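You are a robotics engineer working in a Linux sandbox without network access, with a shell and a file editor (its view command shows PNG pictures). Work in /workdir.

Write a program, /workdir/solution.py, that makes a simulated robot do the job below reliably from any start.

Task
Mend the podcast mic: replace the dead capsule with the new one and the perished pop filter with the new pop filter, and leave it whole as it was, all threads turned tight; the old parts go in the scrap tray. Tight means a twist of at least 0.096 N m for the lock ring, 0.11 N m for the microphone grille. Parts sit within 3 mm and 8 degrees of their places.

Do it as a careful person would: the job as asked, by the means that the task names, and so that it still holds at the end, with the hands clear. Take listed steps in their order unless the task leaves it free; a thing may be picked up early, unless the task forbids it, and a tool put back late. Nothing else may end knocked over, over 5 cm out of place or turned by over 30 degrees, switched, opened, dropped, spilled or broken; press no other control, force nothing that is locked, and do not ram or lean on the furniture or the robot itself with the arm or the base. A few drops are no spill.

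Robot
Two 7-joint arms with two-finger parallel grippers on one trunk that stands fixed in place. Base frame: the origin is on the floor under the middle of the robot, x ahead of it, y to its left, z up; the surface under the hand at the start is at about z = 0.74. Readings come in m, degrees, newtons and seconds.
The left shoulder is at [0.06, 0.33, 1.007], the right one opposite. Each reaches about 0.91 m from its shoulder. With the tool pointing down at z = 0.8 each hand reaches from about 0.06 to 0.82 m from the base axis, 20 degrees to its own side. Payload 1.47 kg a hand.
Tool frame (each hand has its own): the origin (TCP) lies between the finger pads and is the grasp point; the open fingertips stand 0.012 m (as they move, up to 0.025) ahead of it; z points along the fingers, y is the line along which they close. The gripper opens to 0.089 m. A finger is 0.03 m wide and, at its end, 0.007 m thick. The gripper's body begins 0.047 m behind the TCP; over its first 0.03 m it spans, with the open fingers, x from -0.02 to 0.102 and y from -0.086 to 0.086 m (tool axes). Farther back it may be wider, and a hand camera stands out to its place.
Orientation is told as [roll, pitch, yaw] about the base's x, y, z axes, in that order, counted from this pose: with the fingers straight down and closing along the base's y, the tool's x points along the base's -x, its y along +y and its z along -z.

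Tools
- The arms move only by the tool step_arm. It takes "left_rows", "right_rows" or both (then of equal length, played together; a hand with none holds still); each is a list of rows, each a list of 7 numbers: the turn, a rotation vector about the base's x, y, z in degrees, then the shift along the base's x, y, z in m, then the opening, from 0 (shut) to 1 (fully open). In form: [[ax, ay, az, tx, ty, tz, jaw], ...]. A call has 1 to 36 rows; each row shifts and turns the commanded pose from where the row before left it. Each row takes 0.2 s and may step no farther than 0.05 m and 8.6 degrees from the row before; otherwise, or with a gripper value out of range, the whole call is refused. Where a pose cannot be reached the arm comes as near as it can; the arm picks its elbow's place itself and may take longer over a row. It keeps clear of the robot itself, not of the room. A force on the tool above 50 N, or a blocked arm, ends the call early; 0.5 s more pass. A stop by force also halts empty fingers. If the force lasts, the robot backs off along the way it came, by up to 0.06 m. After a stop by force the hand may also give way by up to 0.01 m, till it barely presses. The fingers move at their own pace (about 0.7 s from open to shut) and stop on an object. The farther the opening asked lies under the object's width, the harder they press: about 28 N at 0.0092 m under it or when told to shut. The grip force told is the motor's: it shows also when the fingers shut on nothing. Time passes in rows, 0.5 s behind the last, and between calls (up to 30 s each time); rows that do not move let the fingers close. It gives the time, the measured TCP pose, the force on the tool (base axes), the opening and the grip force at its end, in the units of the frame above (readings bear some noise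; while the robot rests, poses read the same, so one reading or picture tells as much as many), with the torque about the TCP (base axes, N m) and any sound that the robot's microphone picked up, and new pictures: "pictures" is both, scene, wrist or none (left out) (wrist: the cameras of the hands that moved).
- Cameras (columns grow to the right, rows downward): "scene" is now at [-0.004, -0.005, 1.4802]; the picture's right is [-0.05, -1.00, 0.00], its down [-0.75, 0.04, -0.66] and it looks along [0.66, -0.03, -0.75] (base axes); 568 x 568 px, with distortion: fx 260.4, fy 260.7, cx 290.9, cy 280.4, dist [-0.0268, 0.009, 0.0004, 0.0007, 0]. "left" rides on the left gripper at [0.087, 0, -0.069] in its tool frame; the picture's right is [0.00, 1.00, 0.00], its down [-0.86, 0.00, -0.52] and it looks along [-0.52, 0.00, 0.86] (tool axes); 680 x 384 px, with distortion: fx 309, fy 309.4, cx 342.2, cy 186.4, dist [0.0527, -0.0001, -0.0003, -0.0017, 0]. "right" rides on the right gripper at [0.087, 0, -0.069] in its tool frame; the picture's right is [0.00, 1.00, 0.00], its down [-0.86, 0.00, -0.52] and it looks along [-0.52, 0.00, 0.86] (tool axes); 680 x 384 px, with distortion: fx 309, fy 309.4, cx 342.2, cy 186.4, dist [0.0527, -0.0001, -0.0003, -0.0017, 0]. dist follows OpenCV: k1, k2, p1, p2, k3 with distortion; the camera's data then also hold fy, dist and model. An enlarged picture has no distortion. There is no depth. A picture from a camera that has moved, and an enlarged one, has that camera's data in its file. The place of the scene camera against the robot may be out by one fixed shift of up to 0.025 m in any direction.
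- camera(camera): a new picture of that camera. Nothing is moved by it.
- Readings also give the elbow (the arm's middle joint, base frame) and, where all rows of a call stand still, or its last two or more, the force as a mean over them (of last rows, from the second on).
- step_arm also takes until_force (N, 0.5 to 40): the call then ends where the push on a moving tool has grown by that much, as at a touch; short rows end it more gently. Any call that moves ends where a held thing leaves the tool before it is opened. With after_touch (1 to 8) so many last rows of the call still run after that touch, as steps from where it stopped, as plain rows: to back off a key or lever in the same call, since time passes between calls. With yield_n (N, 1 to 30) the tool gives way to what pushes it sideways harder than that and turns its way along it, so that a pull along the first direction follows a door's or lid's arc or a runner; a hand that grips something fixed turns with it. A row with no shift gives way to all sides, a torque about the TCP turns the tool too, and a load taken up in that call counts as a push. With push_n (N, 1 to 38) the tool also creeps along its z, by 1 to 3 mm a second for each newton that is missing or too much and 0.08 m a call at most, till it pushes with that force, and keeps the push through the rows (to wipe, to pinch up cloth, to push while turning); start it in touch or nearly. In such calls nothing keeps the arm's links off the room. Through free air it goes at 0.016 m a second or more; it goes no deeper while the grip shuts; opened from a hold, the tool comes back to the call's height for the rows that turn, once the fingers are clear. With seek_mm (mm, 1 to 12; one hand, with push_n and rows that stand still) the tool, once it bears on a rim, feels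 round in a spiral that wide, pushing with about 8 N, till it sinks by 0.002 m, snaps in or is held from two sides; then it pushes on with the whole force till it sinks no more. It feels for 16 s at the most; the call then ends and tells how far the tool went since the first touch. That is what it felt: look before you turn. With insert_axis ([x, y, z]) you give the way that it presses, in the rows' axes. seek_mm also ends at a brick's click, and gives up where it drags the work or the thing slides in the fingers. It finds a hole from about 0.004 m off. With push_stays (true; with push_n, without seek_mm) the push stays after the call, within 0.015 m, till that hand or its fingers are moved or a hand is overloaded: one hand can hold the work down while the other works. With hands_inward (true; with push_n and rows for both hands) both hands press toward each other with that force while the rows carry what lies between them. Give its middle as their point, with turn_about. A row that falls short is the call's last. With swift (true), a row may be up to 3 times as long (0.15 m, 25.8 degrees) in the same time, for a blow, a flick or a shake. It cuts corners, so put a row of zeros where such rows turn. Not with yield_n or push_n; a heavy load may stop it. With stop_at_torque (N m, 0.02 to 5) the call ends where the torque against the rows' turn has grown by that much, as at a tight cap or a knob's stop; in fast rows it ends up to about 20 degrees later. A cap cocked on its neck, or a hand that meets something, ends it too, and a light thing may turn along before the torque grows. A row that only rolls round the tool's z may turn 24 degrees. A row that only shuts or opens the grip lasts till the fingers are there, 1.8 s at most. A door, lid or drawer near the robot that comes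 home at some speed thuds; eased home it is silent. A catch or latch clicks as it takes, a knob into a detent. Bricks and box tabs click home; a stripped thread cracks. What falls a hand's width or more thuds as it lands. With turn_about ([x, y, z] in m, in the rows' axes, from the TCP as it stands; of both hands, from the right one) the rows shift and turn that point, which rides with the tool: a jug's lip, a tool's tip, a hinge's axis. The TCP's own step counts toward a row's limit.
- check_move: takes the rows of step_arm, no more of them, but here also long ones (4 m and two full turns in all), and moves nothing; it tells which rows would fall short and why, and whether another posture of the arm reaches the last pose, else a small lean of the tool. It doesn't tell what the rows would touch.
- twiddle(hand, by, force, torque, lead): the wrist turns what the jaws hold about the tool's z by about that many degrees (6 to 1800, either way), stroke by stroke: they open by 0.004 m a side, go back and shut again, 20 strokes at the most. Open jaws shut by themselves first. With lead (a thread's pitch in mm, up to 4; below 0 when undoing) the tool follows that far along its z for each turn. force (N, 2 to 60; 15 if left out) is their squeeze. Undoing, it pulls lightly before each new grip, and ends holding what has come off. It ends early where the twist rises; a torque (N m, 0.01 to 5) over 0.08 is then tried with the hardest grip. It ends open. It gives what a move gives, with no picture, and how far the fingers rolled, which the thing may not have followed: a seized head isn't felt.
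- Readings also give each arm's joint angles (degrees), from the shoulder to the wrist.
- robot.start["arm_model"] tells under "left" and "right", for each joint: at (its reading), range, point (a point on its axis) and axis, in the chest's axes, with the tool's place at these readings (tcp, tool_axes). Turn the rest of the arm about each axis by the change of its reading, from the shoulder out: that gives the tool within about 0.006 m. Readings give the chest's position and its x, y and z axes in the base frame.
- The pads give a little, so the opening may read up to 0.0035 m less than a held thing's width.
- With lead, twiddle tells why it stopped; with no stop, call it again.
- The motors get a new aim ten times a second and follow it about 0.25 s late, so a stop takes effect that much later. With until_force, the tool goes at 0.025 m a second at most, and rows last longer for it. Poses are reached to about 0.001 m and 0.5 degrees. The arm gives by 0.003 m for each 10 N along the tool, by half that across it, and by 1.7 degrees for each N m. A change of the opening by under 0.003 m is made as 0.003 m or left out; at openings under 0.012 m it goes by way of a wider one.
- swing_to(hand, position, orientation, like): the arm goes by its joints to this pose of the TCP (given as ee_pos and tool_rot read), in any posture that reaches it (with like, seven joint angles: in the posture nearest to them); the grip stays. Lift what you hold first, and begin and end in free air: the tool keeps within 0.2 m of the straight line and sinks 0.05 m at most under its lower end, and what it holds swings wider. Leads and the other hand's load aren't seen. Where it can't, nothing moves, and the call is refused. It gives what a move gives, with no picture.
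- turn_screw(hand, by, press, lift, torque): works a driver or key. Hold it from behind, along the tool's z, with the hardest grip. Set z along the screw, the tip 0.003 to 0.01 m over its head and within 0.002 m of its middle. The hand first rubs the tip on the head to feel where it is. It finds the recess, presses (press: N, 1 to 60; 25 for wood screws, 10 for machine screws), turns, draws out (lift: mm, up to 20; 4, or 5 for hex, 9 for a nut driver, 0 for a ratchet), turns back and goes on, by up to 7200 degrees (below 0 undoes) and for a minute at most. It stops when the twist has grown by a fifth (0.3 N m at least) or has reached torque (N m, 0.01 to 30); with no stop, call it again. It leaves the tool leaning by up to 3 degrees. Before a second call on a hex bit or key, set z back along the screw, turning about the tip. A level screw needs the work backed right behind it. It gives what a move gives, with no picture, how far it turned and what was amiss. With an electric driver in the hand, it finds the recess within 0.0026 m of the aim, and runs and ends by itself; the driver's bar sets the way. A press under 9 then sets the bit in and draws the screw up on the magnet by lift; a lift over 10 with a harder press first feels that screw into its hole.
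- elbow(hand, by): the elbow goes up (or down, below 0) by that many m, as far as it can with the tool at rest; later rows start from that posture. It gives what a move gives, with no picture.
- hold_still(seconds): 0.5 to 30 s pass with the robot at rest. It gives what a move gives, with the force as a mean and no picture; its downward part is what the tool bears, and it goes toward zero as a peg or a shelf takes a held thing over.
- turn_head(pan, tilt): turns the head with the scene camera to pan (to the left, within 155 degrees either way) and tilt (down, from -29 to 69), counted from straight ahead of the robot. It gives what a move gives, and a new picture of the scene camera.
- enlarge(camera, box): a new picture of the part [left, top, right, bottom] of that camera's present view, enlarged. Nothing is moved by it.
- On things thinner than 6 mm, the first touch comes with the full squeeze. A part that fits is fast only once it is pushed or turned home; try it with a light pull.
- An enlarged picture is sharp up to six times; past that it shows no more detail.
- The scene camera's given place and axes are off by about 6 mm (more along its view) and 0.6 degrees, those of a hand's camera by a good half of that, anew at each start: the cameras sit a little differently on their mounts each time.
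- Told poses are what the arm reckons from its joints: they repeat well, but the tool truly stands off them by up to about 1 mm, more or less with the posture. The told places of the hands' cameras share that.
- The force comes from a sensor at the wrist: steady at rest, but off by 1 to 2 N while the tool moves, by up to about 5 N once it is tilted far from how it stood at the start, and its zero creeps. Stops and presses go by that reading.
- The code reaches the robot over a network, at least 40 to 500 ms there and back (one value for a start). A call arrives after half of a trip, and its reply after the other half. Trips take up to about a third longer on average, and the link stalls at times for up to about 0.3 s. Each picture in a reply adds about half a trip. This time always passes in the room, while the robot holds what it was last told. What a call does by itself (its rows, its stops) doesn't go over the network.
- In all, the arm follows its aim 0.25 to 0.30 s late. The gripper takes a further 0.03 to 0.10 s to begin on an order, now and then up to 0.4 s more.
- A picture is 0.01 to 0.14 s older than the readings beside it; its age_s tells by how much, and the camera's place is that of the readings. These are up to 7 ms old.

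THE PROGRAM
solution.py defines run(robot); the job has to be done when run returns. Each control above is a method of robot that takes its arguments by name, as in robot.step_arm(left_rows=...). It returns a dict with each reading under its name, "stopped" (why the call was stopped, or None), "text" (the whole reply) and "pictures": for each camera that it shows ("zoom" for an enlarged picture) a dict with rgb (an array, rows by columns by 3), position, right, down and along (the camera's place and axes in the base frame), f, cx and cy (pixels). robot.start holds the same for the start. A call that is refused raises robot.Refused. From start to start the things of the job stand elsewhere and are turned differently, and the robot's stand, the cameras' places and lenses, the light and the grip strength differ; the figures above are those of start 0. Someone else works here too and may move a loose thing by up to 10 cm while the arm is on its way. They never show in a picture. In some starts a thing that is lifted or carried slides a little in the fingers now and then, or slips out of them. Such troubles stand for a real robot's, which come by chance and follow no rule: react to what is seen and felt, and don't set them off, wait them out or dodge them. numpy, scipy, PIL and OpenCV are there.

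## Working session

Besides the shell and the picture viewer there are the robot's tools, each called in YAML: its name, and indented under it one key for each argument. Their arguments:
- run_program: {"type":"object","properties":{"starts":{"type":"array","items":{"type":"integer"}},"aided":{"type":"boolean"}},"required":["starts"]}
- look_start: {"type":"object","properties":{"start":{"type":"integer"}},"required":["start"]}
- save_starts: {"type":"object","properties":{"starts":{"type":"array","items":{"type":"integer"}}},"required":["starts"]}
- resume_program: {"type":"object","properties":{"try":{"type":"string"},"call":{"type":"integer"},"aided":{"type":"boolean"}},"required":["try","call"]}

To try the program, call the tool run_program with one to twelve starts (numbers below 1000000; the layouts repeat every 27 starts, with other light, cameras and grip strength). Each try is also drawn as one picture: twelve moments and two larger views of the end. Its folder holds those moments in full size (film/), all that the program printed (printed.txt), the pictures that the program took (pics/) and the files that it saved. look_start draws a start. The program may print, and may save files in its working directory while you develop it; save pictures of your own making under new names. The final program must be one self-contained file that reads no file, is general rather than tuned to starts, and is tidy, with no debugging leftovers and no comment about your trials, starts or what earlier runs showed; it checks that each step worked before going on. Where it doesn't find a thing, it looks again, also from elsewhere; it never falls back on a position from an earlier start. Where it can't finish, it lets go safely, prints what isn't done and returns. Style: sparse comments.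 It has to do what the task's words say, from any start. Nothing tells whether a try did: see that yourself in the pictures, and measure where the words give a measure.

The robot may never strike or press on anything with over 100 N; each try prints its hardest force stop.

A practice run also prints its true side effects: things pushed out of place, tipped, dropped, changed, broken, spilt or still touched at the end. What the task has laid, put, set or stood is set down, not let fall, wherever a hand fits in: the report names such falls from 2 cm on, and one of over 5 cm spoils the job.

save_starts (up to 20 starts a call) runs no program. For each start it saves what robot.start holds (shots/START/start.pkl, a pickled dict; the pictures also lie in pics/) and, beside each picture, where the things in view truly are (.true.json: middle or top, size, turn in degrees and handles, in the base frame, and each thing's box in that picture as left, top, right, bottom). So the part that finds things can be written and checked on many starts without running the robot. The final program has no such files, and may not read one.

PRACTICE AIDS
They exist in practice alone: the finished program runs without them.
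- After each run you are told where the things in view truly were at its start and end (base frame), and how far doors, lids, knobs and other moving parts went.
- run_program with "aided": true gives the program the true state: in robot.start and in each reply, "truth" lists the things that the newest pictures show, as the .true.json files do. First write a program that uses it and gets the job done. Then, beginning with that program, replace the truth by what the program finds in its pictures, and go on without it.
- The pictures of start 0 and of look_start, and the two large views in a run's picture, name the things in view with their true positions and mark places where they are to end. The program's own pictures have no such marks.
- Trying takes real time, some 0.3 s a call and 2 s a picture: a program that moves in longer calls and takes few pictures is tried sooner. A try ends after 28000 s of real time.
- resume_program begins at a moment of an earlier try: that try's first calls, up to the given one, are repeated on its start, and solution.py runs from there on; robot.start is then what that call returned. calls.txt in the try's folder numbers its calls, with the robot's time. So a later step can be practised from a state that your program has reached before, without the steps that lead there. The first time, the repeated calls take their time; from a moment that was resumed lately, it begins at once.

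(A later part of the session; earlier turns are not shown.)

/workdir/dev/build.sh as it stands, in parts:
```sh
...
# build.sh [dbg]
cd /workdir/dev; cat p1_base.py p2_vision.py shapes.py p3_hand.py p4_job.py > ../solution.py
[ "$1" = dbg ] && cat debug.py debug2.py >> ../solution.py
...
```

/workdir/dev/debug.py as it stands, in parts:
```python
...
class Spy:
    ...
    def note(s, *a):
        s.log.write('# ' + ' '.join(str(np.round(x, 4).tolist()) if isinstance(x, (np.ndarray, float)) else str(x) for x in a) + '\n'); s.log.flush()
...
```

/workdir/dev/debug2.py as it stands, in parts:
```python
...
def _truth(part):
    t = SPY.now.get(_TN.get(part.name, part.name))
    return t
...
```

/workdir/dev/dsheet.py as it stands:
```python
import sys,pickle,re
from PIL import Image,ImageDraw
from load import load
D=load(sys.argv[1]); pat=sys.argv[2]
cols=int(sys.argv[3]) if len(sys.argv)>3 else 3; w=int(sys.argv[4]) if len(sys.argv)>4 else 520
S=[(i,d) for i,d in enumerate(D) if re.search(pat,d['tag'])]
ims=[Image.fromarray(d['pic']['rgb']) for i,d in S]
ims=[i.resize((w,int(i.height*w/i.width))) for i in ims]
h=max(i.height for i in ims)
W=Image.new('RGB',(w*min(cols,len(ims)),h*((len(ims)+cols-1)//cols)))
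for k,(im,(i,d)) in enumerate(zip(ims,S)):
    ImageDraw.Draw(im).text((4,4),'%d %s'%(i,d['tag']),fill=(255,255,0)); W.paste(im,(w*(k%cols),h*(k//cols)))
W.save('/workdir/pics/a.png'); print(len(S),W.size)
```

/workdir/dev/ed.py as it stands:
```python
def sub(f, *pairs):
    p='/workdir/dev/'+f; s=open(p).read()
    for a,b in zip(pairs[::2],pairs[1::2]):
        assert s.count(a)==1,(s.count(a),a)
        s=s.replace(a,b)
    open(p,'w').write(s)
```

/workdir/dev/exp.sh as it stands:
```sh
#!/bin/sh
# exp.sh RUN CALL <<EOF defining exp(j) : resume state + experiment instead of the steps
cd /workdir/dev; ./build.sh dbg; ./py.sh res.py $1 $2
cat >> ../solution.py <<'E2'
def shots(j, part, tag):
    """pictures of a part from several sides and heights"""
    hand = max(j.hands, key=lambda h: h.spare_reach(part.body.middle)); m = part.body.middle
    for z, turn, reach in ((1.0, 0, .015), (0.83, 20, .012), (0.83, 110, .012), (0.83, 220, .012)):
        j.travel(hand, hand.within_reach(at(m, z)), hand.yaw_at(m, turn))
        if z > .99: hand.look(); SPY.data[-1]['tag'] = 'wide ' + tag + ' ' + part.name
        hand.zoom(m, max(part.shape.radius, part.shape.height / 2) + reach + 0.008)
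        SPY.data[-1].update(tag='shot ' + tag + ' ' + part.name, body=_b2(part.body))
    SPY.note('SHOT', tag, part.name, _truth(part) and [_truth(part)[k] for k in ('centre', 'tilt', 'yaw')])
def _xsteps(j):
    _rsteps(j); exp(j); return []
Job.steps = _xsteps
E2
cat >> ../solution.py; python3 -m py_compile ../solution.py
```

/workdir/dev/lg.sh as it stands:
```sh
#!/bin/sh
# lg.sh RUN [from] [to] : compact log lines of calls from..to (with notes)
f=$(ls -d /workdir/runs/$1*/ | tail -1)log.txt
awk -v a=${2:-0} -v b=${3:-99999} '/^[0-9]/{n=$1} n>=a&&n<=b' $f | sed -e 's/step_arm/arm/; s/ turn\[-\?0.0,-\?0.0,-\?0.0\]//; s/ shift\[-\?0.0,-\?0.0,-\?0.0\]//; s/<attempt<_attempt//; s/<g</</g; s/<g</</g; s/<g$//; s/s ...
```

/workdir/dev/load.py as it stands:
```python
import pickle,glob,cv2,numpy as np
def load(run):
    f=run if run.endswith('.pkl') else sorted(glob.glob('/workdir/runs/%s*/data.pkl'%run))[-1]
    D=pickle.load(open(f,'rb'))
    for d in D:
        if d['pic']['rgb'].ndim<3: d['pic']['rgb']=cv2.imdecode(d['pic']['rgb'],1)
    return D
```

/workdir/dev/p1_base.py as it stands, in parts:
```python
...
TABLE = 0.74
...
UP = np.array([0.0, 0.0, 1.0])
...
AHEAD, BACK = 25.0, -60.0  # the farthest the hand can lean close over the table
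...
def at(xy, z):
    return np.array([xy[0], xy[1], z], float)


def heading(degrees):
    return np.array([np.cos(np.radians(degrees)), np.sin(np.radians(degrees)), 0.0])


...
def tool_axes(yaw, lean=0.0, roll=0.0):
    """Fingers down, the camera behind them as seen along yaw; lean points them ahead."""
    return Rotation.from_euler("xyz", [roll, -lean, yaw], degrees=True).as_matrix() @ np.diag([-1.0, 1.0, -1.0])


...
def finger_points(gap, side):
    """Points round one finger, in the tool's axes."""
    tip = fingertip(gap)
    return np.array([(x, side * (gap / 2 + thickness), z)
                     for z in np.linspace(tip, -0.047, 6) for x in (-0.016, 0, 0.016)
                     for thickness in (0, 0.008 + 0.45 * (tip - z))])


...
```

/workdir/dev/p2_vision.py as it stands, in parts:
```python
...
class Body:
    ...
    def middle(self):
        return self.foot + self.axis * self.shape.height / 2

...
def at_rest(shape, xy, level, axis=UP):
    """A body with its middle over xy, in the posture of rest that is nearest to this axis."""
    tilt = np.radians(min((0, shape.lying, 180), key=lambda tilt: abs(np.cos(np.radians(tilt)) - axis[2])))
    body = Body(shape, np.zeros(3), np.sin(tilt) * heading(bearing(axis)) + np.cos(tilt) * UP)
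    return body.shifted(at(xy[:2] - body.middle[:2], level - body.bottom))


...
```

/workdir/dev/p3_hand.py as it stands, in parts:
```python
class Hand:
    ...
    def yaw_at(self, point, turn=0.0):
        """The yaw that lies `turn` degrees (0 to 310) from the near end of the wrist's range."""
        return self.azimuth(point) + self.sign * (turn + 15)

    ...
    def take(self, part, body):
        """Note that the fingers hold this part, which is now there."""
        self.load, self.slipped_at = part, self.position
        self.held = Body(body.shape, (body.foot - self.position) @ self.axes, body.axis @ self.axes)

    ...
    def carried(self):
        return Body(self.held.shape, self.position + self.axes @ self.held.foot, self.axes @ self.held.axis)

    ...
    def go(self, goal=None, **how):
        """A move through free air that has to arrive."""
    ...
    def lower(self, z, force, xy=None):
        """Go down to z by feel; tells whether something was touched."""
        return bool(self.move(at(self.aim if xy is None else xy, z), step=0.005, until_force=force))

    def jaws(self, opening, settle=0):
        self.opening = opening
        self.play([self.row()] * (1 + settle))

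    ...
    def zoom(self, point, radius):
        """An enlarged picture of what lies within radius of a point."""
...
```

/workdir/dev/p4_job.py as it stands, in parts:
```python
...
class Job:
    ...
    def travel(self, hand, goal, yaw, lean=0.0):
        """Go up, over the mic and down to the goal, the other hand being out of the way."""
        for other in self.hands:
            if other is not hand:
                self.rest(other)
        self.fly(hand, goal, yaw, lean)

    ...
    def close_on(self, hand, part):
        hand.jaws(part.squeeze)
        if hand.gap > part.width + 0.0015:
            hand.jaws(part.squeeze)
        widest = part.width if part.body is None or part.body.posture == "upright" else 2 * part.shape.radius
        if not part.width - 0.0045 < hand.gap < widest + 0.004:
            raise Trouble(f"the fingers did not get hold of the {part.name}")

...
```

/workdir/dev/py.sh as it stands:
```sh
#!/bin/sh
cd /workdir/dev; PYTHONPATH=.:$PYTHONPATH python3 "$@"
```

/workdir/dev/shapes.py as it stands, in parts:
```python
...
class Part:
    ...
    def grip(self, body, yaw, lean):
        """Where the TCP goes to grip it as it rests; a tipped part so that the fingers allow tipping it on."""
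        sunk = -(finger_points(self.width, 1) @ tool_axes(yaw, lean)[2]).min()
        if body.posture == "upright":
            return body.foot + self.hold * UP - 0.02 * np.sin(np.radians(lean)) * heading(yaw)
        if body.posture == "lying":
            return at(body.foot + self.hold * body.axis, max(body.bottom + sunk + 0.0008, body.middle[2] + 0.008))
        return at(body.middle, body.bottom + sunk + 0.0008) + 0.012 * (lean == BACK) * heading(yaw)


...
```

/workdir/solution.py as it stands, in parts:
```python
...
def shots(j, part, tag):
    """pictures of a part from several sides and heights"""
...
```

```bash
cd /workdir/dev; W=280 ./lg.sh 053_start11 0 70; ./py.sh dsheet.py 053_start11 . 4 400
```

```text
0 404.4 start R -> p[0.3996,-0.3795,1.03] r[0.1,0.0,-14.8] F[-0.3,-0.3,-0.2] M[0.03,-0.03,-0.01] gap0.0395 g0.2 j[15,-28,-19,132,-9,75,-165] pic0 @__init__
1 404.4 camera L pic1 @__init__<__init__
2 404.4 camera R pic2 @__init__<__init__
# ==== resonator cap
3 407.3 arm L n3 turn[0.1,-0.2,-0.0] shift[0.0,0.0,64.3] jaw0.0480 -> p[0.6603,0.2762,0.8872] r[0.0,0.2,20.2] F[-0.1,-0.6,0.1] M[0.09,-0.02,-0.02] gap0.0481 g0.0 j[16,30,-14,90,8,61,-160] @move<go<fly<rest<travel<pick
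4 410.3 arm L n11 turn[0.0,-0.1,-5.2] shift[-260.2,104.0,142.7] jaw0.0480 -> p[0.3994,0.3797,1.0296] r[0.2,0.0,15.0] F[0.2,-0.5,-0.1] M[0.06,0.03,-0.01] gap0.0481 g0.0 j[15,-28,-19,132,-9,76,-164] @move<go<fly<rest<travel<pick
5 413.4 arm R n11 turn[-0.1,0.0,-4.1] shift[127.6,269.0,-117.7] jaw0.0430 -> p[0.5279,-0.1105,0.9123] r[-0.1,-0.1,-18.8] F[-0.1,-0.9,0.0] M[0.11,-0.02,0.0] gap0.0429 g0.2 j[29,12,-4,112,1,56,-136] @move<go<fly<travel<pick<exp
6 416.0 arm R n9 turn[19.5,56.8,0.0] shift[-0.3,0.0,0.0] jaw0.0430 -> p[0.5272,-0.1108,0.9123] r[0.2,59.8,-18.6] F[-0.6,-0.2,-0.6] M[0.17,-0.02,-0.1] gap0.0429 g0.0 j[8,63,6,41,29,127,-141] @move<go<fly<travel<pick<exp
7 417.7 arm R n4 turn[-0.0,0.1,0.0] shift[3.6,1.8,-75.3] jaw0.0430 -> p[0.5306,-0.1085,0.8374] r[0.2,60.0,-18.6] F[-0.6,0.0,0.0] M[0.14,-0.07,-0.09] gap0.0429 g0.0 j[9,70,6,41,26,121,-145] @move<go<fly<travel<pick<exp
8 419.7 arm R n3 shift[0.1,0.0,-20.0] jaw0.0430 until_force=6 -> p[0.5304,-0.1092,0.8169] r[0.0,59.9,-18.8] F[-0.7,-0.6,-0.2] M[0.19,-0.08,-0.16] gap0.0429 g0.0 j[9,71,6,41,26,120,-146] @move<go<fly<travel<pick<exp
9 419.7 enlarge R box=[245,237,448,352] pic3 @zoom<sight<pick<exp<_xsteps
# SIGHT resonator cap True flipped 180 [0.5195, -0.1051, 0.7453] err[-0.5, -0.1, 0.3] tilt0 q0.97 d[-0.0, -0.2, 0.0] t180.0
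10 423.9 arm R n11 shift[0.1,-0.2,-50.0] jaw0.0430 until_force=5 -> p[0.5305,-0.1091,0.7669] r[0.1,59.9,-18.7] F[-0.7,-0.4,-0.2] M[0.17,-0.08,-0.14] gap0.0429 g0.1 j[9,78,6,37,24,117,-147] @move<lower<pick<exp<_xsteps
11 423.9 enlarge R box=[246,218,449,333] pic4 @zoom<sight<pick<exp<_xsteps
# SIGHT resonator cap True flipped 180 [0.5196, -0.105, 0.7453] err[-0.4, 0.0, 0.3] tilt0 q0.98 d[0.1, 0.1, 0.0] t180.0
12 426.8 arm R n1 jaw0.0210 -> p[0.5306,-0.1091,0.767] r[0.0,59.9,-18.8] F[-0.8,-0.3,-0.2] M[0.16,-0.07,-0.12] gap0.0268 g19.8 j[9,78,6,37,24,117,-147] @jaws<close_on<pick<exp<_xsteps
13 428.4 arm R n3 shift[0.0,0.0,20.0] jaw0.0210 -> p[0.5309,-0.1087,0.7872] r[-0.2,60.1,-19.0] F[-0.2,-0.7,-0.4] M[0.2,-0.01,-0.16] gap0.0268 g19.1 j[9,76,7,38,25,119,-146] @move<go<pick<exp<_xsteps
14 430.7 arm R n5 shift[-3.6,-1.7,127.2] jaw0.0210 -> p[0.5267,-0.1108,0.913] r[-0.3,60.1,-19.2] F[-0.9,-0.4,-1.1] M[0.2,0.0,-0.14] gap0.0268 g19.4 j[8,63,6,40,29,127,-141] @move<go<fly<travel<set_down<park
15 433.3 arm R n9 turn[-19.4,-56.8,-0.0] jaw0.0210 -> p[0.5275,-0.1112,0.9142] r[-0.1,0.1,-19.0] F[-0.1,-0.6,-0.3] M[0.08,0.01,-0.01] gap0.0268 g19.3 j[29,12,-4,111,1,57,-137] @move<go<fly<travel<set_down<park
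16 436.0 arm R n9 turn[0.0,-0.0,-22.0] shift[12.2,274.2,0.2] jaw0.0210 -> p[0.5393,0.1637,0.9141] r[0.0,0.0,-40.8] F[-0.7,-0.6,-0.7] M[0.09,-0.1,-0.01] gap0.0268 g19.1 j[46,51,-1,50,1,79,-94] @move<go<fly<travel<set_down<park
17 437.4 arm R n2 shift[0.0,0.0,-25.0] jaw0.0210 -> p[0.5393,0.1635,0.8892] r[0.1,0.1,-40.8] F[-0.8,-0.1,0.0] M[0.01,-0.1,-0.01] gap0.0268 g18.9 j[46,51,-1,54,1,75,-94] @move<go<fly<travel<set_down<park
18 437.4 camera R pic5 @look<set_down<park<exp<_xsteps
19 440.3 arm R n2 shift[0.0,0.0,32.9] jaw0.0210 -> p[0.5389,0.163,0.9204] r[0.0,0.1,-40.8] F[-0.2,-0.5,-0.5] M[0.06,-0.03,-0.01] gap0.0268 g19.2 j[46,51,-1,49,1,80,-94] @move<go<fly<set_down<park
20 442.3 arm R n2 turn[-0.1,-0.1,-0.0] shift[0.4,0.3,1.3] jaw0.0210 -> p[0.5399,0.1638,0.9241] r[0.1,0.1,-40.8] F[-0.1,-0.5,-0.4] M[0.06,-0.01,-0.02] gap0.0268 g19.4 j[46,51,-1,48,1,81,-94] @move<go<fly<set_down<park
21 444.3 arm R n5 turn[-16.5,-18.9,0.0] shift[-0.3,-0.2,-1.5] jaw0.0210 -> p[0.5399,0.1633,0.9225] r[-0.1,-25.0,-40.8] F[-0.4,-0.9,-0.8] M[0.02,-0.07,0.04] gap0.0268 g19.3 j[59,52,-11,50,-17,80,-84] @move<go<fly<set_down<park
22 446.1 arm R n5 shift[-0.2,0.0,-75.4] jaw0.0210 -> p[0.5391,0.1639,0.8469] r[-0.1,-25.1,-40.8] F[-0.4,-0.7,-0.5] M[0.02,-0.06,0.04] gap0.0268 g19.0 j[60,55,-13,58,-16,70,-81] @move<go<fly<set_down<park
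23 450.8 arm R n19 shift[0.0,0.0,-87.5] jaw0.0210 until_force=3 -> p[0.5391,0.1641,0.7691] r[-0.1,-25.1,-40.8] F[-0.1,-0.6,0.0] M[0.01,-0.05,0.03] gap0.0268 g19.2 j[60,61,-12,60,-17,63,-77] STOP row 19 (right hand): the force on the tool changed by as much as was asked; the comma
24 452.0 arm R n1 jaw0.0390 -> p[0.5392,0.1633,0.769] r[-0.1,-25.1,-40.8] F[-0.3,-0.3,-0.1] M[-0.03,-0.02,0.01] gap0.0393 g0.2 j[60,61,-12,60,-17,63,-77] @jaws<set_down<park<exp<_xsteps
25 453.6 arm R n4 turn[0.1,0.0,0.0] shift[0.0,0.0,50.0] jaw0.0390 -> p[0.539,0.163,0.8198] r[-0.1,-25.1,-40.8] F[-0.2,-0.5,-0.4] M[-0.01,-0.02,0.02] gap0.0393 g0.1 j[60,56,-11,60,-17,67,-79] @move<go<set_down<park<exp
26 455.4 arm R n4 turn[0.1,0.0,-0.0] shift[0.0,0.0,92.7] jaw0.0390 -> p[0.5394,0.1631,0.9112] r[0.3,-24.7,-41.0] F[-0.1,-1.3,-0.1] M[0.11,0.0,0.04] gap0.0393 g0.0 j[59,52,-11,53,-17,78,-83] @move<go<fly<set_down<park
27 457.4 arm R n5 turn[16.2,18.9,-0.0] jaw0.0390 -> p[0.5396,0.1636,0.9127] r[0.0,-0.2,-40.8] F[-0.7,-0.4,-0.6] M[0.05,-0.09,0.0] gap0.0393 g0.2 j[46,51,0,50,0,79,-93] @move<go<fly<set_down<park
28 458.8 arm R n2 turn[0.0,0.0,-0.1] shift[15.4,-12.7,0.2] jaw0.0390 -> p[0.5547,0.1505,0.9113] r[-0.1,-0.2,-40.8] F[-0.1,-0.7,-0.8] M[0.1,-0.01,-0.01] gap0.0393 g0.0 j[44,52,0,49,0,79,-95] @move<go<fly<set_down<park
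29 460.7 arm R n5 shift[0.0,0.0,-75.1] jaw0.0390 -> p[0.5545,0.151,0.8365] r[-0.1,-0.2,-40.8] F[-0.2,-0.3,-0.3] M[0.04,-0.02,-0.01] gap0.0393 g0.0 j[44,54,0,58,-1,68,-95] @move<go<fly<set_down<park
30 460.7 enlarge R box=[246,124,445,236] pic6 @zoom<sight<set_down<park
# SIGHT resonator cap False lying -41 [0.5547, 0.1506, 0.7535] err[10.7, -15.4, 8.5] tilt180 q0.41 d[-12.8, 12.4, 0.0] t90.0
31 460.7 camera R pic7 @look<spot<find<set_down<park
32 460.7 enlarge R box=[241,84,462,208] pic8 @zoom<sight<spot<find<set_down
# SIGHT resonator cap True upright 0 [0.5437, 0.1661, 0.7453] err[-0.3, 0.1, 0.3] tilt180 q0.98 d[0.7, 1.1, 0.0] t0.0 | col[0.1, 0.02, 0.39, 0.03] n74 True
33 465.4 arm R n3 shift[0.0,0.0,50.4] jaw0.0390 -> p[0.5546,0.1508,0.8873] r[0.0,0.2,-41.2] F[-0.5,-0.5,-0.5] M[0.08,-0.06,-0.01] gap0.0393 g0.2 j[44,52,1,53,-1,75,-94] @move<go<fly<rest<travel<shots
34 470.0 arm R n19 turn[-0.0,-0.0,25.9] shift[-154.7,-530.7,142.7] jaw0.0390 -> p[0.3993,-0.3805,1.0302] r[0.2,-0.1,-15.1] F[0.0,-0.4,-0.4] M[0.07,0.01,-0.01] gap0.0393 g0.1 j[20,-29,-24,132,-11,76,-162] @move<go<fly<rest<travel<shots
35 473.7 arm L n10 turn[-0.1,-0.0,-18.7] shift[143.9,-213.8,-29.8] jaw0.0480 -> p[0.5438,0.1668,1.0] r[0.1,0.2,-3.8] F[-0.1,-0.4,0.3] M[0.06,-0.03,-0.02] gap0.0481 g0.1 j[28,7,-10,103,1,70,-166] @move<go<fly<travel<shots<exp
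36 473.7 camera L pic10 @look<shots<exp<_xsteps
37 473.7 enlarge L box=[275,61,400,132] pic11 @zoom<shots<exp<_xsteps
38 477.5 arm L n5 turn[-0.0,-0.0,20.0] shift[-0.1,-0.2,-112.7] jaw0.0480 -> p[0.5435,0.1653,0.888] r[-0.1,-0.1,16.4] F[0.0,-0.6,0.1] M[0.08,0.0,-0.01] gap0.0481 g0.2 j[28,13,-10,115,3,52,-147] @move<go<fly<travel<shots<exp
39 478.9 arm L n3 shift[0.1,0.2,-50.5] jaw0.0480 -> p[0.5444,0.1661,0.8382] r[0.0,-0.1,16.3] F[-0.1,-0.6,0.1] M[0.09,-0.03,-0.02] gap0.0481 g0.0 j[27,18,-9,117,4,45,-148] @move<go<fly<travel<shots<exp
40 480.5 arm L n3 shift[-0.1,0.0,-7.2] jaw0.0480 until_force=6 -> p[0.5431,0.166,0.8303] r[0.0,-0.1,16.4] F[-0.2,-0.6,0.0] M[0.09,-0.04,-0.02] gap0.0481 g0.0 j[27,18,-9,118,4,44,-148] @move<go<fly<travel<shots<exp
41 480.5 enlarge L box=[230,117,442,237] pic12 @zoom<shots<exp<_xsteps
42 482.5 arm L n3 shift[0.0,0.0,57.3] jaw0.0480 -> p[0.5433,0.1664,0.8866] r[0.0,0.0,16.4] F[-0.6,-0.2,-0.3] M[0.03,-0.1,-0.02] gap0.0481 g0.1 j[27,13,-8,115,2,52,-147] @move<go<fly<travel<shots<exp
43 484.2 arm L n4 turn[0.0,0.0,90.0] jaw0.0480 -> p[0.5432,0.1657,0.8871] r[0.2,0.2,106.5] F[-0.2,0.0,0.1] M[-0.01,-0.05,-0.01] gap0.0481 g0.1 j[38,14,-20,115,6,53,-59] @move<go<fly<travel<shots<exp
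44 485.4 arm L n2 shift[0.1,0.0,0.1] jaw0.0480 -> p[0.5434,0.1659,0.8873] r[0.2,0.2,106.2] F[-0.1,-0.2,-0.1] M[0.03,-0.01,-0.02] gap0.0481 g0.0 j[38,14,-20,115,6,53,-60] @move<go<fly<travel<shots<exp
45 487.0 arm L n3 shift[0.1,0.0,-50.3] jaw0.0480 -> p[0.544,0.1659,0.8373] r[0.2,0.2,106.2] F[-0.2,-0.6,0.0] M[0.09,-0.03,-0.01] gap0.0481 g0.0 j[36,18,-19,117,8,46,-61] @move<go<fly<travel<shots<exp
46 488.6 arm L n3 shift[-0.1,0.0,-7.0] jaw0.0480 until_force=6 -> p[0.5438,0.1662,0.83] r[0.0,-0.2,106.2] F[-0.4,-0.3,-0.2] M[0.05,-0.08,-0.01] gap0.0481 g0.0 j[36,19,-18,118,8,45,-61] @move<go<fly<travel<shots<exp
47 488.6 enlarge L box=[230,116,442,236] pic13 @zoom<shots<exp<_xsteps
48 490.6 arm L n3 shift[0.0,0.0,57.3] jaw0.0480 -> p[0.5434,0.166,0.887] r[0.1,-0.2,106.2] F[0.2,-0.4,-0.5] M[0.05,0.02,-0.02] gap0.0481 g0.0 j[37,14,-19,115,5,53,-59] @move<go<fly<travel<shots<exp
49 492.6 arm L n6 turn[-0.0,-0.0,110.0] jaw0.0480 -> p[0.5435,0.1652,0.8881] r[0.3,0.0,-143.3] F[0.0,-0.3,0.0] M[0.05,-0.01,-0.02] gap0.0481 g0.0 j[49,15,-32,115,10,53,48] @move<go<fly<travel<shots<exp
50 493.9 arm L n2 shift[0.1,0.1,-0.1] jaw0.0480 -> p[0.5437,0.1655,0.8882] r[0.3,0.0,-143.6] F[-0.1,-0.6,-0.1] M[0.09,-0.03,-0.01] gap0.0481 g0.1 j[49,15,-32,115,10,53,48] @move<go<fly<travel<shots<exp
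51 495.5 arm L n3 shift[0.0,0.1,-50.4] jaw0.0480 -> p[0.544,0.1659,0.8366] r[0.0,-0.1,-143.6] F[-0.1,-0.4,-0.3] M[0.05,-0.02,-0.01] gap0.0481 g0.2 j[47,20,-30,117,14,46,45] @move<go<fly<travel<shots<exp
52 497.0 arm L n3 shift[-0.1,0.0,-7.0] jaw0.0480 until_force=6 -> p[0.5439,0.166,0.8303] r[0.1,-0.1,-143.6] F[-0.1,-0.6,0.1] M[0.09,-0.01,-0.01] gap0.0481 g0.0 j[47,21,-30,118,14,45,45] @move<go<fly<travel<shots<exp
53 497.0 enlarge L box=[229,116,441,236] pic14 @zoom<shots<exp<_xsteps
# SHOT lying resonator cap [[0.544, 0.166, 0.745], 180, 49.0]
54 499.5 arm L n4 shift[0.0,0.0,82.3] jaw0.0430 -> p[0.5431,0.1665,0.9125] r[0.0,-0.1,-143.6] F[-0.6,-0.4,0.1] M[0.05,-0.1,-0.01] gap0.0429 g0.0 j[48,12,-32,113,8,57,49] @move<go<fly<travel<pick<exp
55 503.1 arm L n10 turn[0.0,-0.0,-70.0] shift[7.1,-4.7,0.0] jaw0.0430 -> p[0.5498,0.1613,0.9117] r[-0.3,0.0,146.4] F[-0.1,-0.5,0.1] M[0.08,-0.03,-0.01] gap0.0429 g0.1 j[43,13,-26,111,6,57,-19] @move<go<fly<travel<pick<exp
56 505.0 arm L n5 turn[13.8,20.8,0.0] shift[0.1,0.0,0.1] jaw0.0430 -> p[0.5504,0.162,0.9117] r[-0.1,-25.1,146.4] F[0.0,-0.8,-0.2] M[0.12,-0.02,-0.06] gap0.0432 g0.3 j[38,35,-24,79,6,93,-19] @move<go<fly<travel<pick<exp
57 506.7 arm L n4 shift[0.0,-0.1,-75.3] jaw0.0430 -> p[0.5507,0.1619,0.8366] r[0.0,-25.0,146.4] F[0.2,-0.4,0.3] M[0.05,0.0,-0.03] gap0.0432 g0.1 j[38,39,-22,85,7,83,-19] @move<go<fly<travel<pick<exp
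58 508.6 arm L n2 shift[0.0,-0.1,-20.7] jaw0.0430 until_force=6 -> p[0.55,0.1615,0.8154] r[0.0,-25.0,146.4] F[-0.4,-0.7,-0.2] M[0.11,-0.06,-0.06] gap0.0429 g0.0 j[39,41,-23,86,8,80,-19] @move<go<fly<travel<pick<exp
59 508.6 enlarge L box=[209,83,460,224] pic15 @zoom<sight<pick<exp<_xsteps
# SIGHT resonator cap True upright 0 [0.5436, 0.1664, 0.7453] err[-0.4, 0.4, 0.3] tilt180 q0.96 d[-0.0, 0.3, 0.0] t0.0
60 512.8 arm L n10 shift[0.1,0.3,-49.9] jaw0.0430 until_force=5 -> p[0.5508,0.1615,0.7695] r[-0.1,-24.9,146.4] F[-0.6,-0.7,0.6] M[0.09,-0.04,-0.04] gap0.0429 g0.0 j[38,45,-22,87,9,75,-19] STOP row 10 (left hand): the force on the tool changed by as much as was asked; the commande
# Traceback (most recent call last):
  File "solution.py", line 1360, in run
    _run(SPY)
    ~~~~^^^^^
  File "solution.py", line 1295, in run
    steps = job.steps()
  File "solution.py", line 1448, in _xsteps
    _rsteps(j); exp(j); return []
                ~~~^^^
  File "solution.py", line 1459, in exp
    print(j.pick(hand, part, (AHEAD,)), hand.load and hand.setting_lean)
          ~~~~~~^^^^^^^^^^^^^^^^^^^^^^
  File "solution.py", line 1010, in pick
    raise Trouble(f"the fingers are not round the {part.name}")
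<run_path>.Trouble: the fingers are not round the resonator cap

16 (1600, 904)
```

View /workdir/pics/a.png

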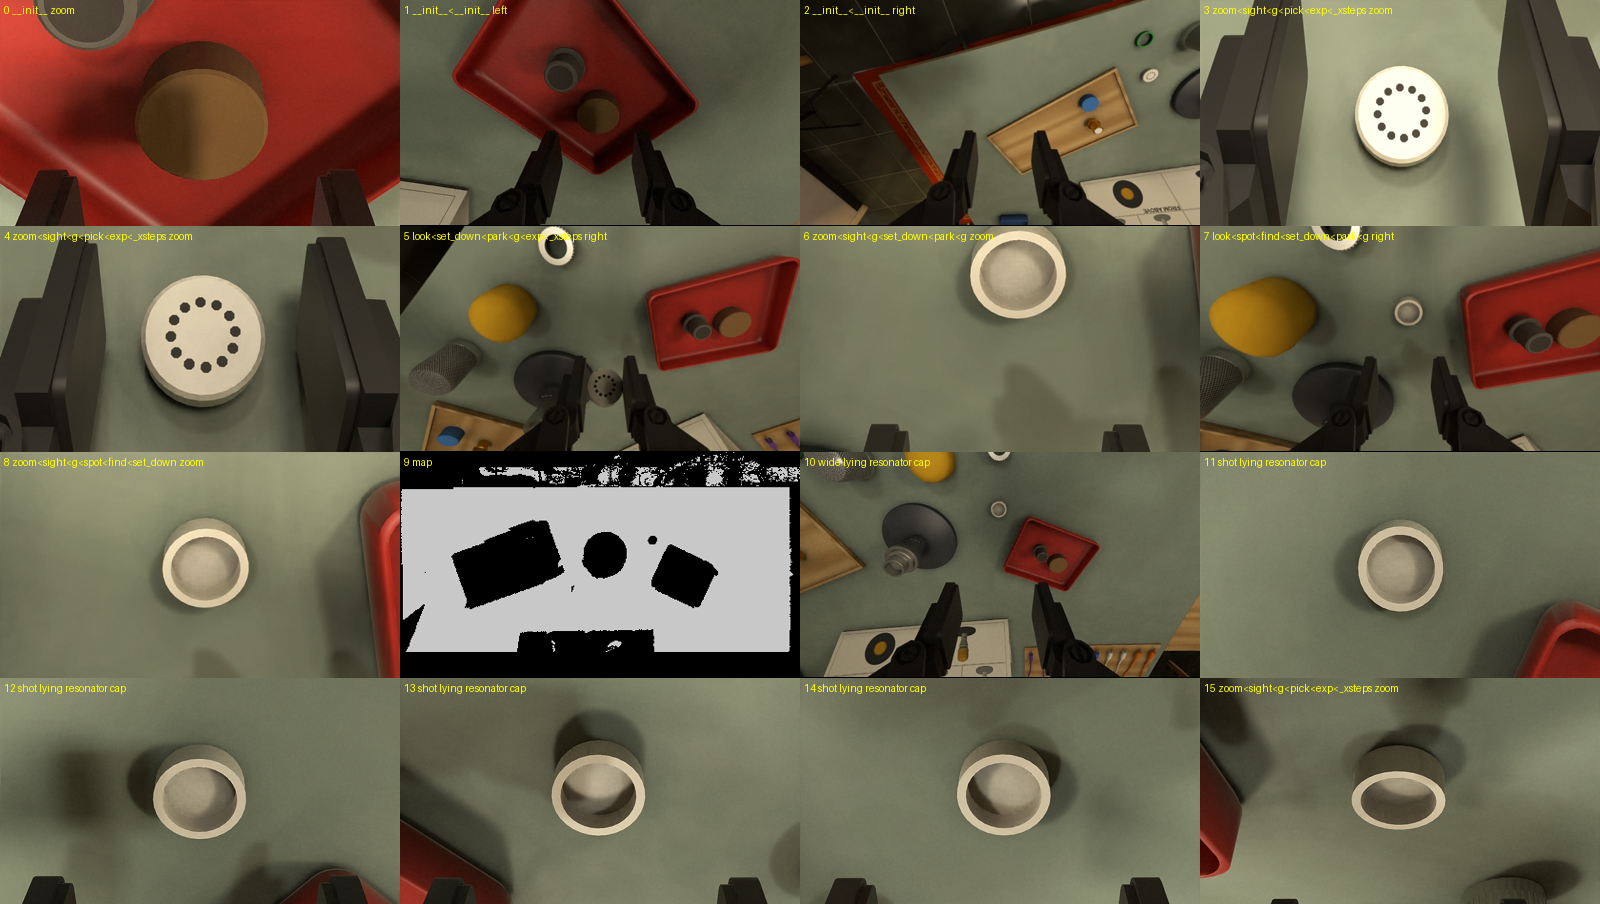

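```bash
cd /workdir/dev; cat > /tmp/e.py <<'EOF'
from ed import sub
sub('shapes.py', '''        sunk = -(finger_points(self.width, 1) @ tool_axes(yaw, lean)[2]).min()
        if body.posture == "upright":
            return body.foot + self.hold * UP - 0.02 * np.sin(np.radians(lean)) * heading(yaw)
        if body.posture == "lying":
            return at(body.foot + self.hold * body.axis, max(body.bottom + sunk + 0.0008, body.middle[2] + 0.008))
        return at(body.middle, body.bottom + sunk + 0.0008) + 0.012 * (lean == BACK) * heading(yaw)
''', '''        lowest = body.bottom + 0.001 - (finger_points(self.width, 1) @ tool_axes(yaw, lean)[2]).min()
        tcp = body.foot + self.hold * body.axis
        if body.posture == "upright":
            return at(tcp - 0.02 * np.sin(np.radians(lean)) * heading(yaw), max(lowest, tcp[2]))
        if body.posture == "lying":
            return at(tcp, max(lowest, body.middle[2] + 0.008))
        return at(body.middle + 0.012 * (lean == BACK) * heading(yaw), lowest)
''')
EOF
./py.sh /tmp/e.py; sed -n '215,222p;268,273p' ../runs/053_start11/calls.txt; tail -2 ../runs/053_start11/calls.txt
./exp.sh 049_start11 217 <<'EOF'
def exp(j):
    hand = j.left; part = j.cap
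    j.left.resting = False; j.right.resting = True
    xy = np.array([0.5437, 0.1661])
    for extra in (0, 5, 10):
        part.body = at_rest(part.shape, xy, TABLE, -UP)
        SPY.note('====', part.name, extra)
        hand.opening = part.wide
        yaw = hand.yaw_at(xy, 70)
        tcp = part.grip(part.body, yaw, -60.0 - extra)
        tcp[:2] = xy + heading(yaw)[:2] * (0.012 + extra * 0.0004)
        j.travel(hand, tcp + 0.05 * UP, yaw, -60.0 - extra)
        hand.lower(tcp[2], 5, tcp); j.close_on(hand, part); hand.take(part, part.body); part.body = None
        hand.go(hand.aim + 0.04 * UP, step=0.01)
        hand.go(lean=28.0)
        hand.go(at(hand.aim[:2] + xy - hand.carried.middle[:2], hand.aim[2]))
        hand.lower(0.76, 3)
        hand.zoom(hand.carried.middle, 0.03); SPY.note('held', _truth(part), hand.carried.middle, hand.carried.tilt)
        m = hand.carried.middle; hand.load = None
        hand.jaws(0.033); hand.zoom(m, 0.03); SPY.note('open', _truth(part))
        hand.jaws(0.04); hand.go(hand.aim + 0.05 * UP); hand.zoom(m, 0.04); SPY.note('up', _truth(part))
        t = _truth(part)
        if t['tilt'] < 170: break
        xy = np.array(t['centre'][:2])
    part.body = at_rest(part.shape, np.array(t['centre']), TABLE, heading(yaw) * (t['tilt'] > 45) + 0.01 * UP)
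    shots(j, part, 'lying')
EOF
```

```text
215 402.4 s step_arm
216 404.0 s step_arm
217 404.4 s enlarge
218 404.9 s camera
219 405.4 s camera
220 407.3 s step_arm
221 410.3 s step_arm
222 413.4 s step_arm
268 495.5 s step_arm
269 497.0 s step_arm
270 497.3 s enlarge
271 499.5 s step_arm
272 503.1 s step_arm
273 505.0 s step_arm
276 508.9 s enlarge
277 512.8 s step_arm
1422 ../solution.py
('put_on', ['new capsule'])
```

resume_program:
  try: "053_start11"
  call: 270
  aided: true

```text
start 11: the program ran to its end; ended at 572 s after 45 calls; force stops 0; side effects: none; picture: runs/054_start11/film.png
truly, at the start (base frame, m): podcast mic middle [0.591, 0.016, 0.795], turned -119.0 degrees; new capsule middle [0.608, -0.216, 0.765], turned 121.0 degrees; new pop filter middle [0.549, -0.224, 0.755], turned 132.0 degrees; foam windshield middle [0.591, 0.016, 0.875], turned -119.0 degrees; microphone grille middle [0.591, 0.016, 0.86], turned -119.0 degrees; scrap top [0.642, 0.258, 0.744], turned -115.0 degrees; scrap tray middle [0.642, 0.258, 0.752], turned -115.0 degrees
truly, at the end (base frame, m): podcast mic middle [0.591, 0.016, 0.795], turned -119.0 degrees; new capsule middle [0.608, -0.216, 0.765], turned 121.0 degrees; damping ring middle [0.444, -0.123, 0.744], turned -113.0 degrees; resonator cap middle [0.543, 0.162, 0.754], turned -24.0 degrees; new pop filter middle [0.549, -0.224, 0.755], turned 132.0 degrees; foam windshield middle [0.463, 0.077, 0.768], turned -118.0 degrees; lock ring middle [0.454, 0.174, 0.75], turned 23.0 degrees; microphone grille middle [0.462, -0.039, 0.773], turned 11.0 degrees; dead capsule middle [0.628, 0.24, 0.763], turned -103.0 degrees; perished pop filter middle [0.661, 0.276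, 0.753], turned -99.0 degrees; scrap top [0.643, 0.258, 0.744], turned -115.0 degrees; spares board middle [0.617, -0.292, 0.745], turned -71.0 degrees; scrap tray middle [0.643, 0.258, 0.752], turned -115.0 degrees
The mic is mended.
t 572 calls 46 cpu 1
```

```bash
cd /workdir/dev; W=240 ./lg.sh 054_start11 0 30 | sed -e 's/, .size.*tilt/ tilt/'; ./py.sh dsheet.py 054_start11 'zoom|shot' 4 400
```

```text
0 497.3 start R -> p[0.3998,-0.3797,1.0301] r[0.2,-0.1,-15.1] F[-0.7,-0.5,-0.6] M[0.07,-0.09,-0.01] gap0.0393 g0.2 j[21,-29,-23,132,-11,76,-162] pic0 @__init__
1 497.3 camera L pic1 @__init__<__init__
2 497.3 camera R pic2 @__init__<__init__
# ==== resonator cap 0
3 500.2 arm L n4 turn[0.1,-0.0,-0.0] shift[0.0,0.0,82.2] jaw0.0430 -> p[0.5433,0.1662,0.9117] r[-0.2,0.2,-143.6] F[-0.2,0.0,-0.3] M[0.0,-0.03,0.0] gap0.0429 g0.1 j[49,13,-32,113,8,56,50] @move<go<fly<travel<exp<_xsteps
4 502.9 arm L n8 turn[-0.1,0.0,-151.5] jaw0.0430 -> p[0.5436,0.1663,0.9124] r[-0.1,0.0,64.7] F[-0.3,-0.5,0.1] M[0.07,-0.05,-0.02] gap0.0432 g0.0 j[34,11,-16,113,4,56,-99] @move<go<fly<travel<exp<_xsteps
5 504.3 arm L n2 turn[0.0,0.0,1.3] shift[4.9,11.0,0.2] jaw0.0430 -> p[0.5481,0.1768,0.9122] r[-0.1,0.1,66.2] F[-0.1,-0.5,-0.1] M[0.08,-0.03,-0.02] gap0.0429 g0.0 j[33,12,-17,113,4,56,-99] @move<go<fly<travel<exp<_xsteps
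6 507.7 arm L n9 turn[-54.9,24.1,0.0] shift[0.1,0.0,0.0] jaw0.0430 -> p[0.5486,0.178,0.9115] r[-0.3,60.0,66.2] F[-0.4,-0.6,-0.3] M[0.01,-0.01,0.03] gap0.0432 g0.0 j[6,32,-13,96,55,95,-138] @move<go<fly<travel<exp<_xsteps
7 509.4 arm L n4 shift[0.0,-0.1,-75.2] jaw0.0430 -> p[0.5487,0.1769,0.8368] r[-0.4,60.1,66.0] F[-0.1,-0.9,-0.3] M[0.0,0.02,0.0] gap0.0432 g0.0 j[6,40,-13,96,56,90,-145] @move<go<fly<travel<exp<_xsteps
8 511.4 arm L n3 shift[0.0,0.0,-19.7] jaw0.0430 until_force=6 -> p[0.5482,0.1772,0.8172] r[-0.3,60.0,66.2] F[-0.3,-0.7,-0.2] M[0.02,0.0,0.03] gap0.0429 g0.0 j[6,42,-12,96,57,89,-146] @move<go<fly<travel<exp<_xsteps
9 514.6 arm L n11 shift[0.0,0.0,-50.0] jaw0.0430 until_force=5 -> p[0.548,0.1774,0.7729] r[-0.2,59.9,66.2] F[-0.5,-0.7,0.3] M[0.04,0.0,0.03] gap0.0429 g0.0 j[5,47,-11,94,57,86,-149] STOP row 11 (left hand): the force on the tool changed by 
10 516.6 arm L n1 jaw0.0210 -> p[0.5479,0.1774,0.7729] r[-0.2,59.8,66.3] F[-0.2,-0.7,-0.5] M[-0.02,0.01,0.01] gap0.026 g16.5 j[5,47,-11,94,57,86,-149] @jaws<close_on<exp<_xsteps
11 518.6 arm L n6 turn[-0.1,0.1,-0.2] shift[0.0,0.0,40.0] jaw0.0210 -> p[0.5479,0.1773,0.8129] r[0.7,60.1,66.6] F[-0.3,-0.6,-0.3] M[0.0,0.0,0.02] gap0.026 g16.1 j[5,43,-11,95,56,89,-146] @move<go<exp<_xsteps
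12 522.0 arm L n12 turn[80.5,-35.8,0.0] jaw0.0210 -> p[0.5481,0.1773,0.8124] r[0.2,-27.8,66.1] F[-0.2,-0.7,-0.5] M[0.12,-0.06,-0.03] gap0.026 g16.5 j[66,29,-42,118,-13,42,-77] @move<go<exp<_xsteps
13 523.4 arm L n3 turn[0.0,-0.1,-0.0] shift[-15.9,-35.7,0.0] jaw0.0210 -> p[0.5322,0.1421,0.8121] r[0.4,-28.2,65.9] F[0.5,-0.4,-0.5] M[0.1,0.02,0.01] gap0.026 g15.6 j[69,30,-41,117,-13,45,-73] @move<go<exp<_xsteps
14 526.6 arm L n12 turn[-0.1,-0.1,-0.0] shift[0.0,0.0,-52.5] jaw0.0210 until_force=3 -> p[0.5321,0.1413,0.7707] r[-0.3,-28.0,66.2] F[-0.3,-0.8,1.0] M[0.1,-0.01,-0.02] gap0.026 g16.1 j[67,34,-38,118,-12,39,-71] STOP row 12 (left hand): the f
15 526.6 enlarge L box=[206,212,458,354] pic3 @zoom<exp<_xsteps
# held {'name': 'resonator cap', 'centre': [0.543, 0.166, 0.757] tilt': 92, 'foot_top_z': [0.74, 0.774]} [0.5437, 0.1658, 0.7576] 92.2
16 528.7 arm L n1 jaw0.0330 -> p[0.5322,0.1414,0.7707] r[-0.3,-28.0,66.2] F[0.2,-0.6,-0.2] M[0.11,-0.01,-0.01] gap0.0335 g0.0 j[67,34,-38,118,-12,39,-71] @jaws<exp<_xsteps
17 528.7 enlarge L box=[206,212,458,354] pic4 @zoom<exp<_xsteps
# open {'name': 'resonator cap', 'centre': [0.543, 0.162, 0.754] tilt': 90, 'foot_top_z': [0.736, 0.771]}
18 530.5 arm L n1 jaw0.0400 -> p[0.5322,0.1414,0.7707] r[-0.3,-28.0,66.2] F[0.0,-0.6,-0.2] M[0.1,-0.04,-0.03] gap0.0395 g0.1 j[67,34,-38,118,-12,39,-71] @jaws<exp<_xsteps
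19 532.0 arm L n3 turn[0.1,0.2,0.1] shift[0.0,0.0,50.0] jaw0.0400 -> p[0.5317,0.1422,0.8204] r[0.2,-27.7,65.9] F[-0.2,-0.6,-0.5] M[0.12,-0.06,-0.04] gap0.0395 g0.1 j[68,28,-40,117,-14,46,-72] @move<go<exp<_xsteps
20 532.0 enlarge L box=[191,103,472,262] pic5 @zoom<exp<_xsteps
# up {'name': 'resonator cap', 'centre': [0.543, 0.162, 0.754] tilt': 90, 'foot_top_z': [0.736, 0.771]}
21 534.2 arm L n4 turn[0.2,-0.2,0.0] shift[0.0,0.0,91.8] jaw0.0400 -> p[0.5326,0.1418,0.9126] r[0.0,-28.4,66.0] F[0.3,-0.3,-0.1] M[0.06,-0.01,-0.02] gap0.0395 g0.2 j[73,18,-44,113,-18,59,-74] @move<go<fly<travel<shots<exp
22 536.0 arm L n5 turn[-25.8,11.4,0.0] jaw0.0400 -> p[0.5325,0.1404,0.9119] r[-0.2,-0.1,66.0] F[-0.4,-0.5,0.0] M[0.07,-0.08,-0.01] gap0.0395 g0.1 j[58,13,-38,113,10,56,-99] @move<go<fly<travel<shots<exp
23 539.1 arm L n11 turn[-0.0,0.2,-70.4] shift[10.6,21.3,88.0] jaw0.0400 -> p[0.5428,0.1627,1.0004] r[0.1,-0.2,-4.4] F[-0.1,-0.5,0.1] M[0.07,-0.03,-0.02] gap0.0395 g0.1 j[48,8,-31,103,4,70,-168] @move<go<fly<travel<shots<exp
24 539.1 camera L pic6 @look<shots<exp<_xsteps
25 539.1 enlarge L box=[273,60,401,133] pic7 @zoom<shots<exp<_xsteps
26 542.1 arm L n5 turn[-0.0,0.1,20.0] shift[0.1,-0.3,-112.9] jaw0.0400 -> p[0.5435,0.1622,0.8876] r[0.1,-0.1,15.7] F[0.0,-0.4,0.4] M[0.02,-0.04,-0.02] gap0.0395 g0.0 j[51,15,-34,114,11,53,-153] @move<go<fly<travel<shots<exp
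27 543.6 arm L n3 shift[-0.2,-0.1,-50.4] jaw0.0400 -> p[0.5437,0.1624,0.8372] r[0.1,0.0,15.7] F[0.2,-0.8,-0.2] M[0.11,0.01,-0.02] gap0.0395 g0.1 j[49,20,-32,117,14,46,-155] @move<go<fly<travel<shots<exp
28 545.1 arm L n3 shift[-0.1,-0.1,-7.0] jaw0.0400 until_force=6 -> p[0.5425,0.1621,0.83] r[0.1,0.0,15.7] F[-0.2,-0.3,0.0] M[0.05,-0.05,-0.01] gap0.0395 g0.0 j[49,21,-31,117,15,45,-156] @move<go<fly<travel<shots<exp
29 545.1 enlarge L box=[224,122,445,247] pic8 @zoom<shots<exp<_xsteps
30 547.1 arm L n3 shift[0.0,0.0,57.3] jaw0.0400 -> p[0.5422,0.1623,0.8877] r[0.1,0.0,15.7] F[-0.4,-0.7,0.1] M[0.09,-0.06,-0.02] gap0.0395 g0.1 j[52,15,-35,115,11,53,-153] @move<go<fly<travel<shots<exp
8 (1600, 452)
```

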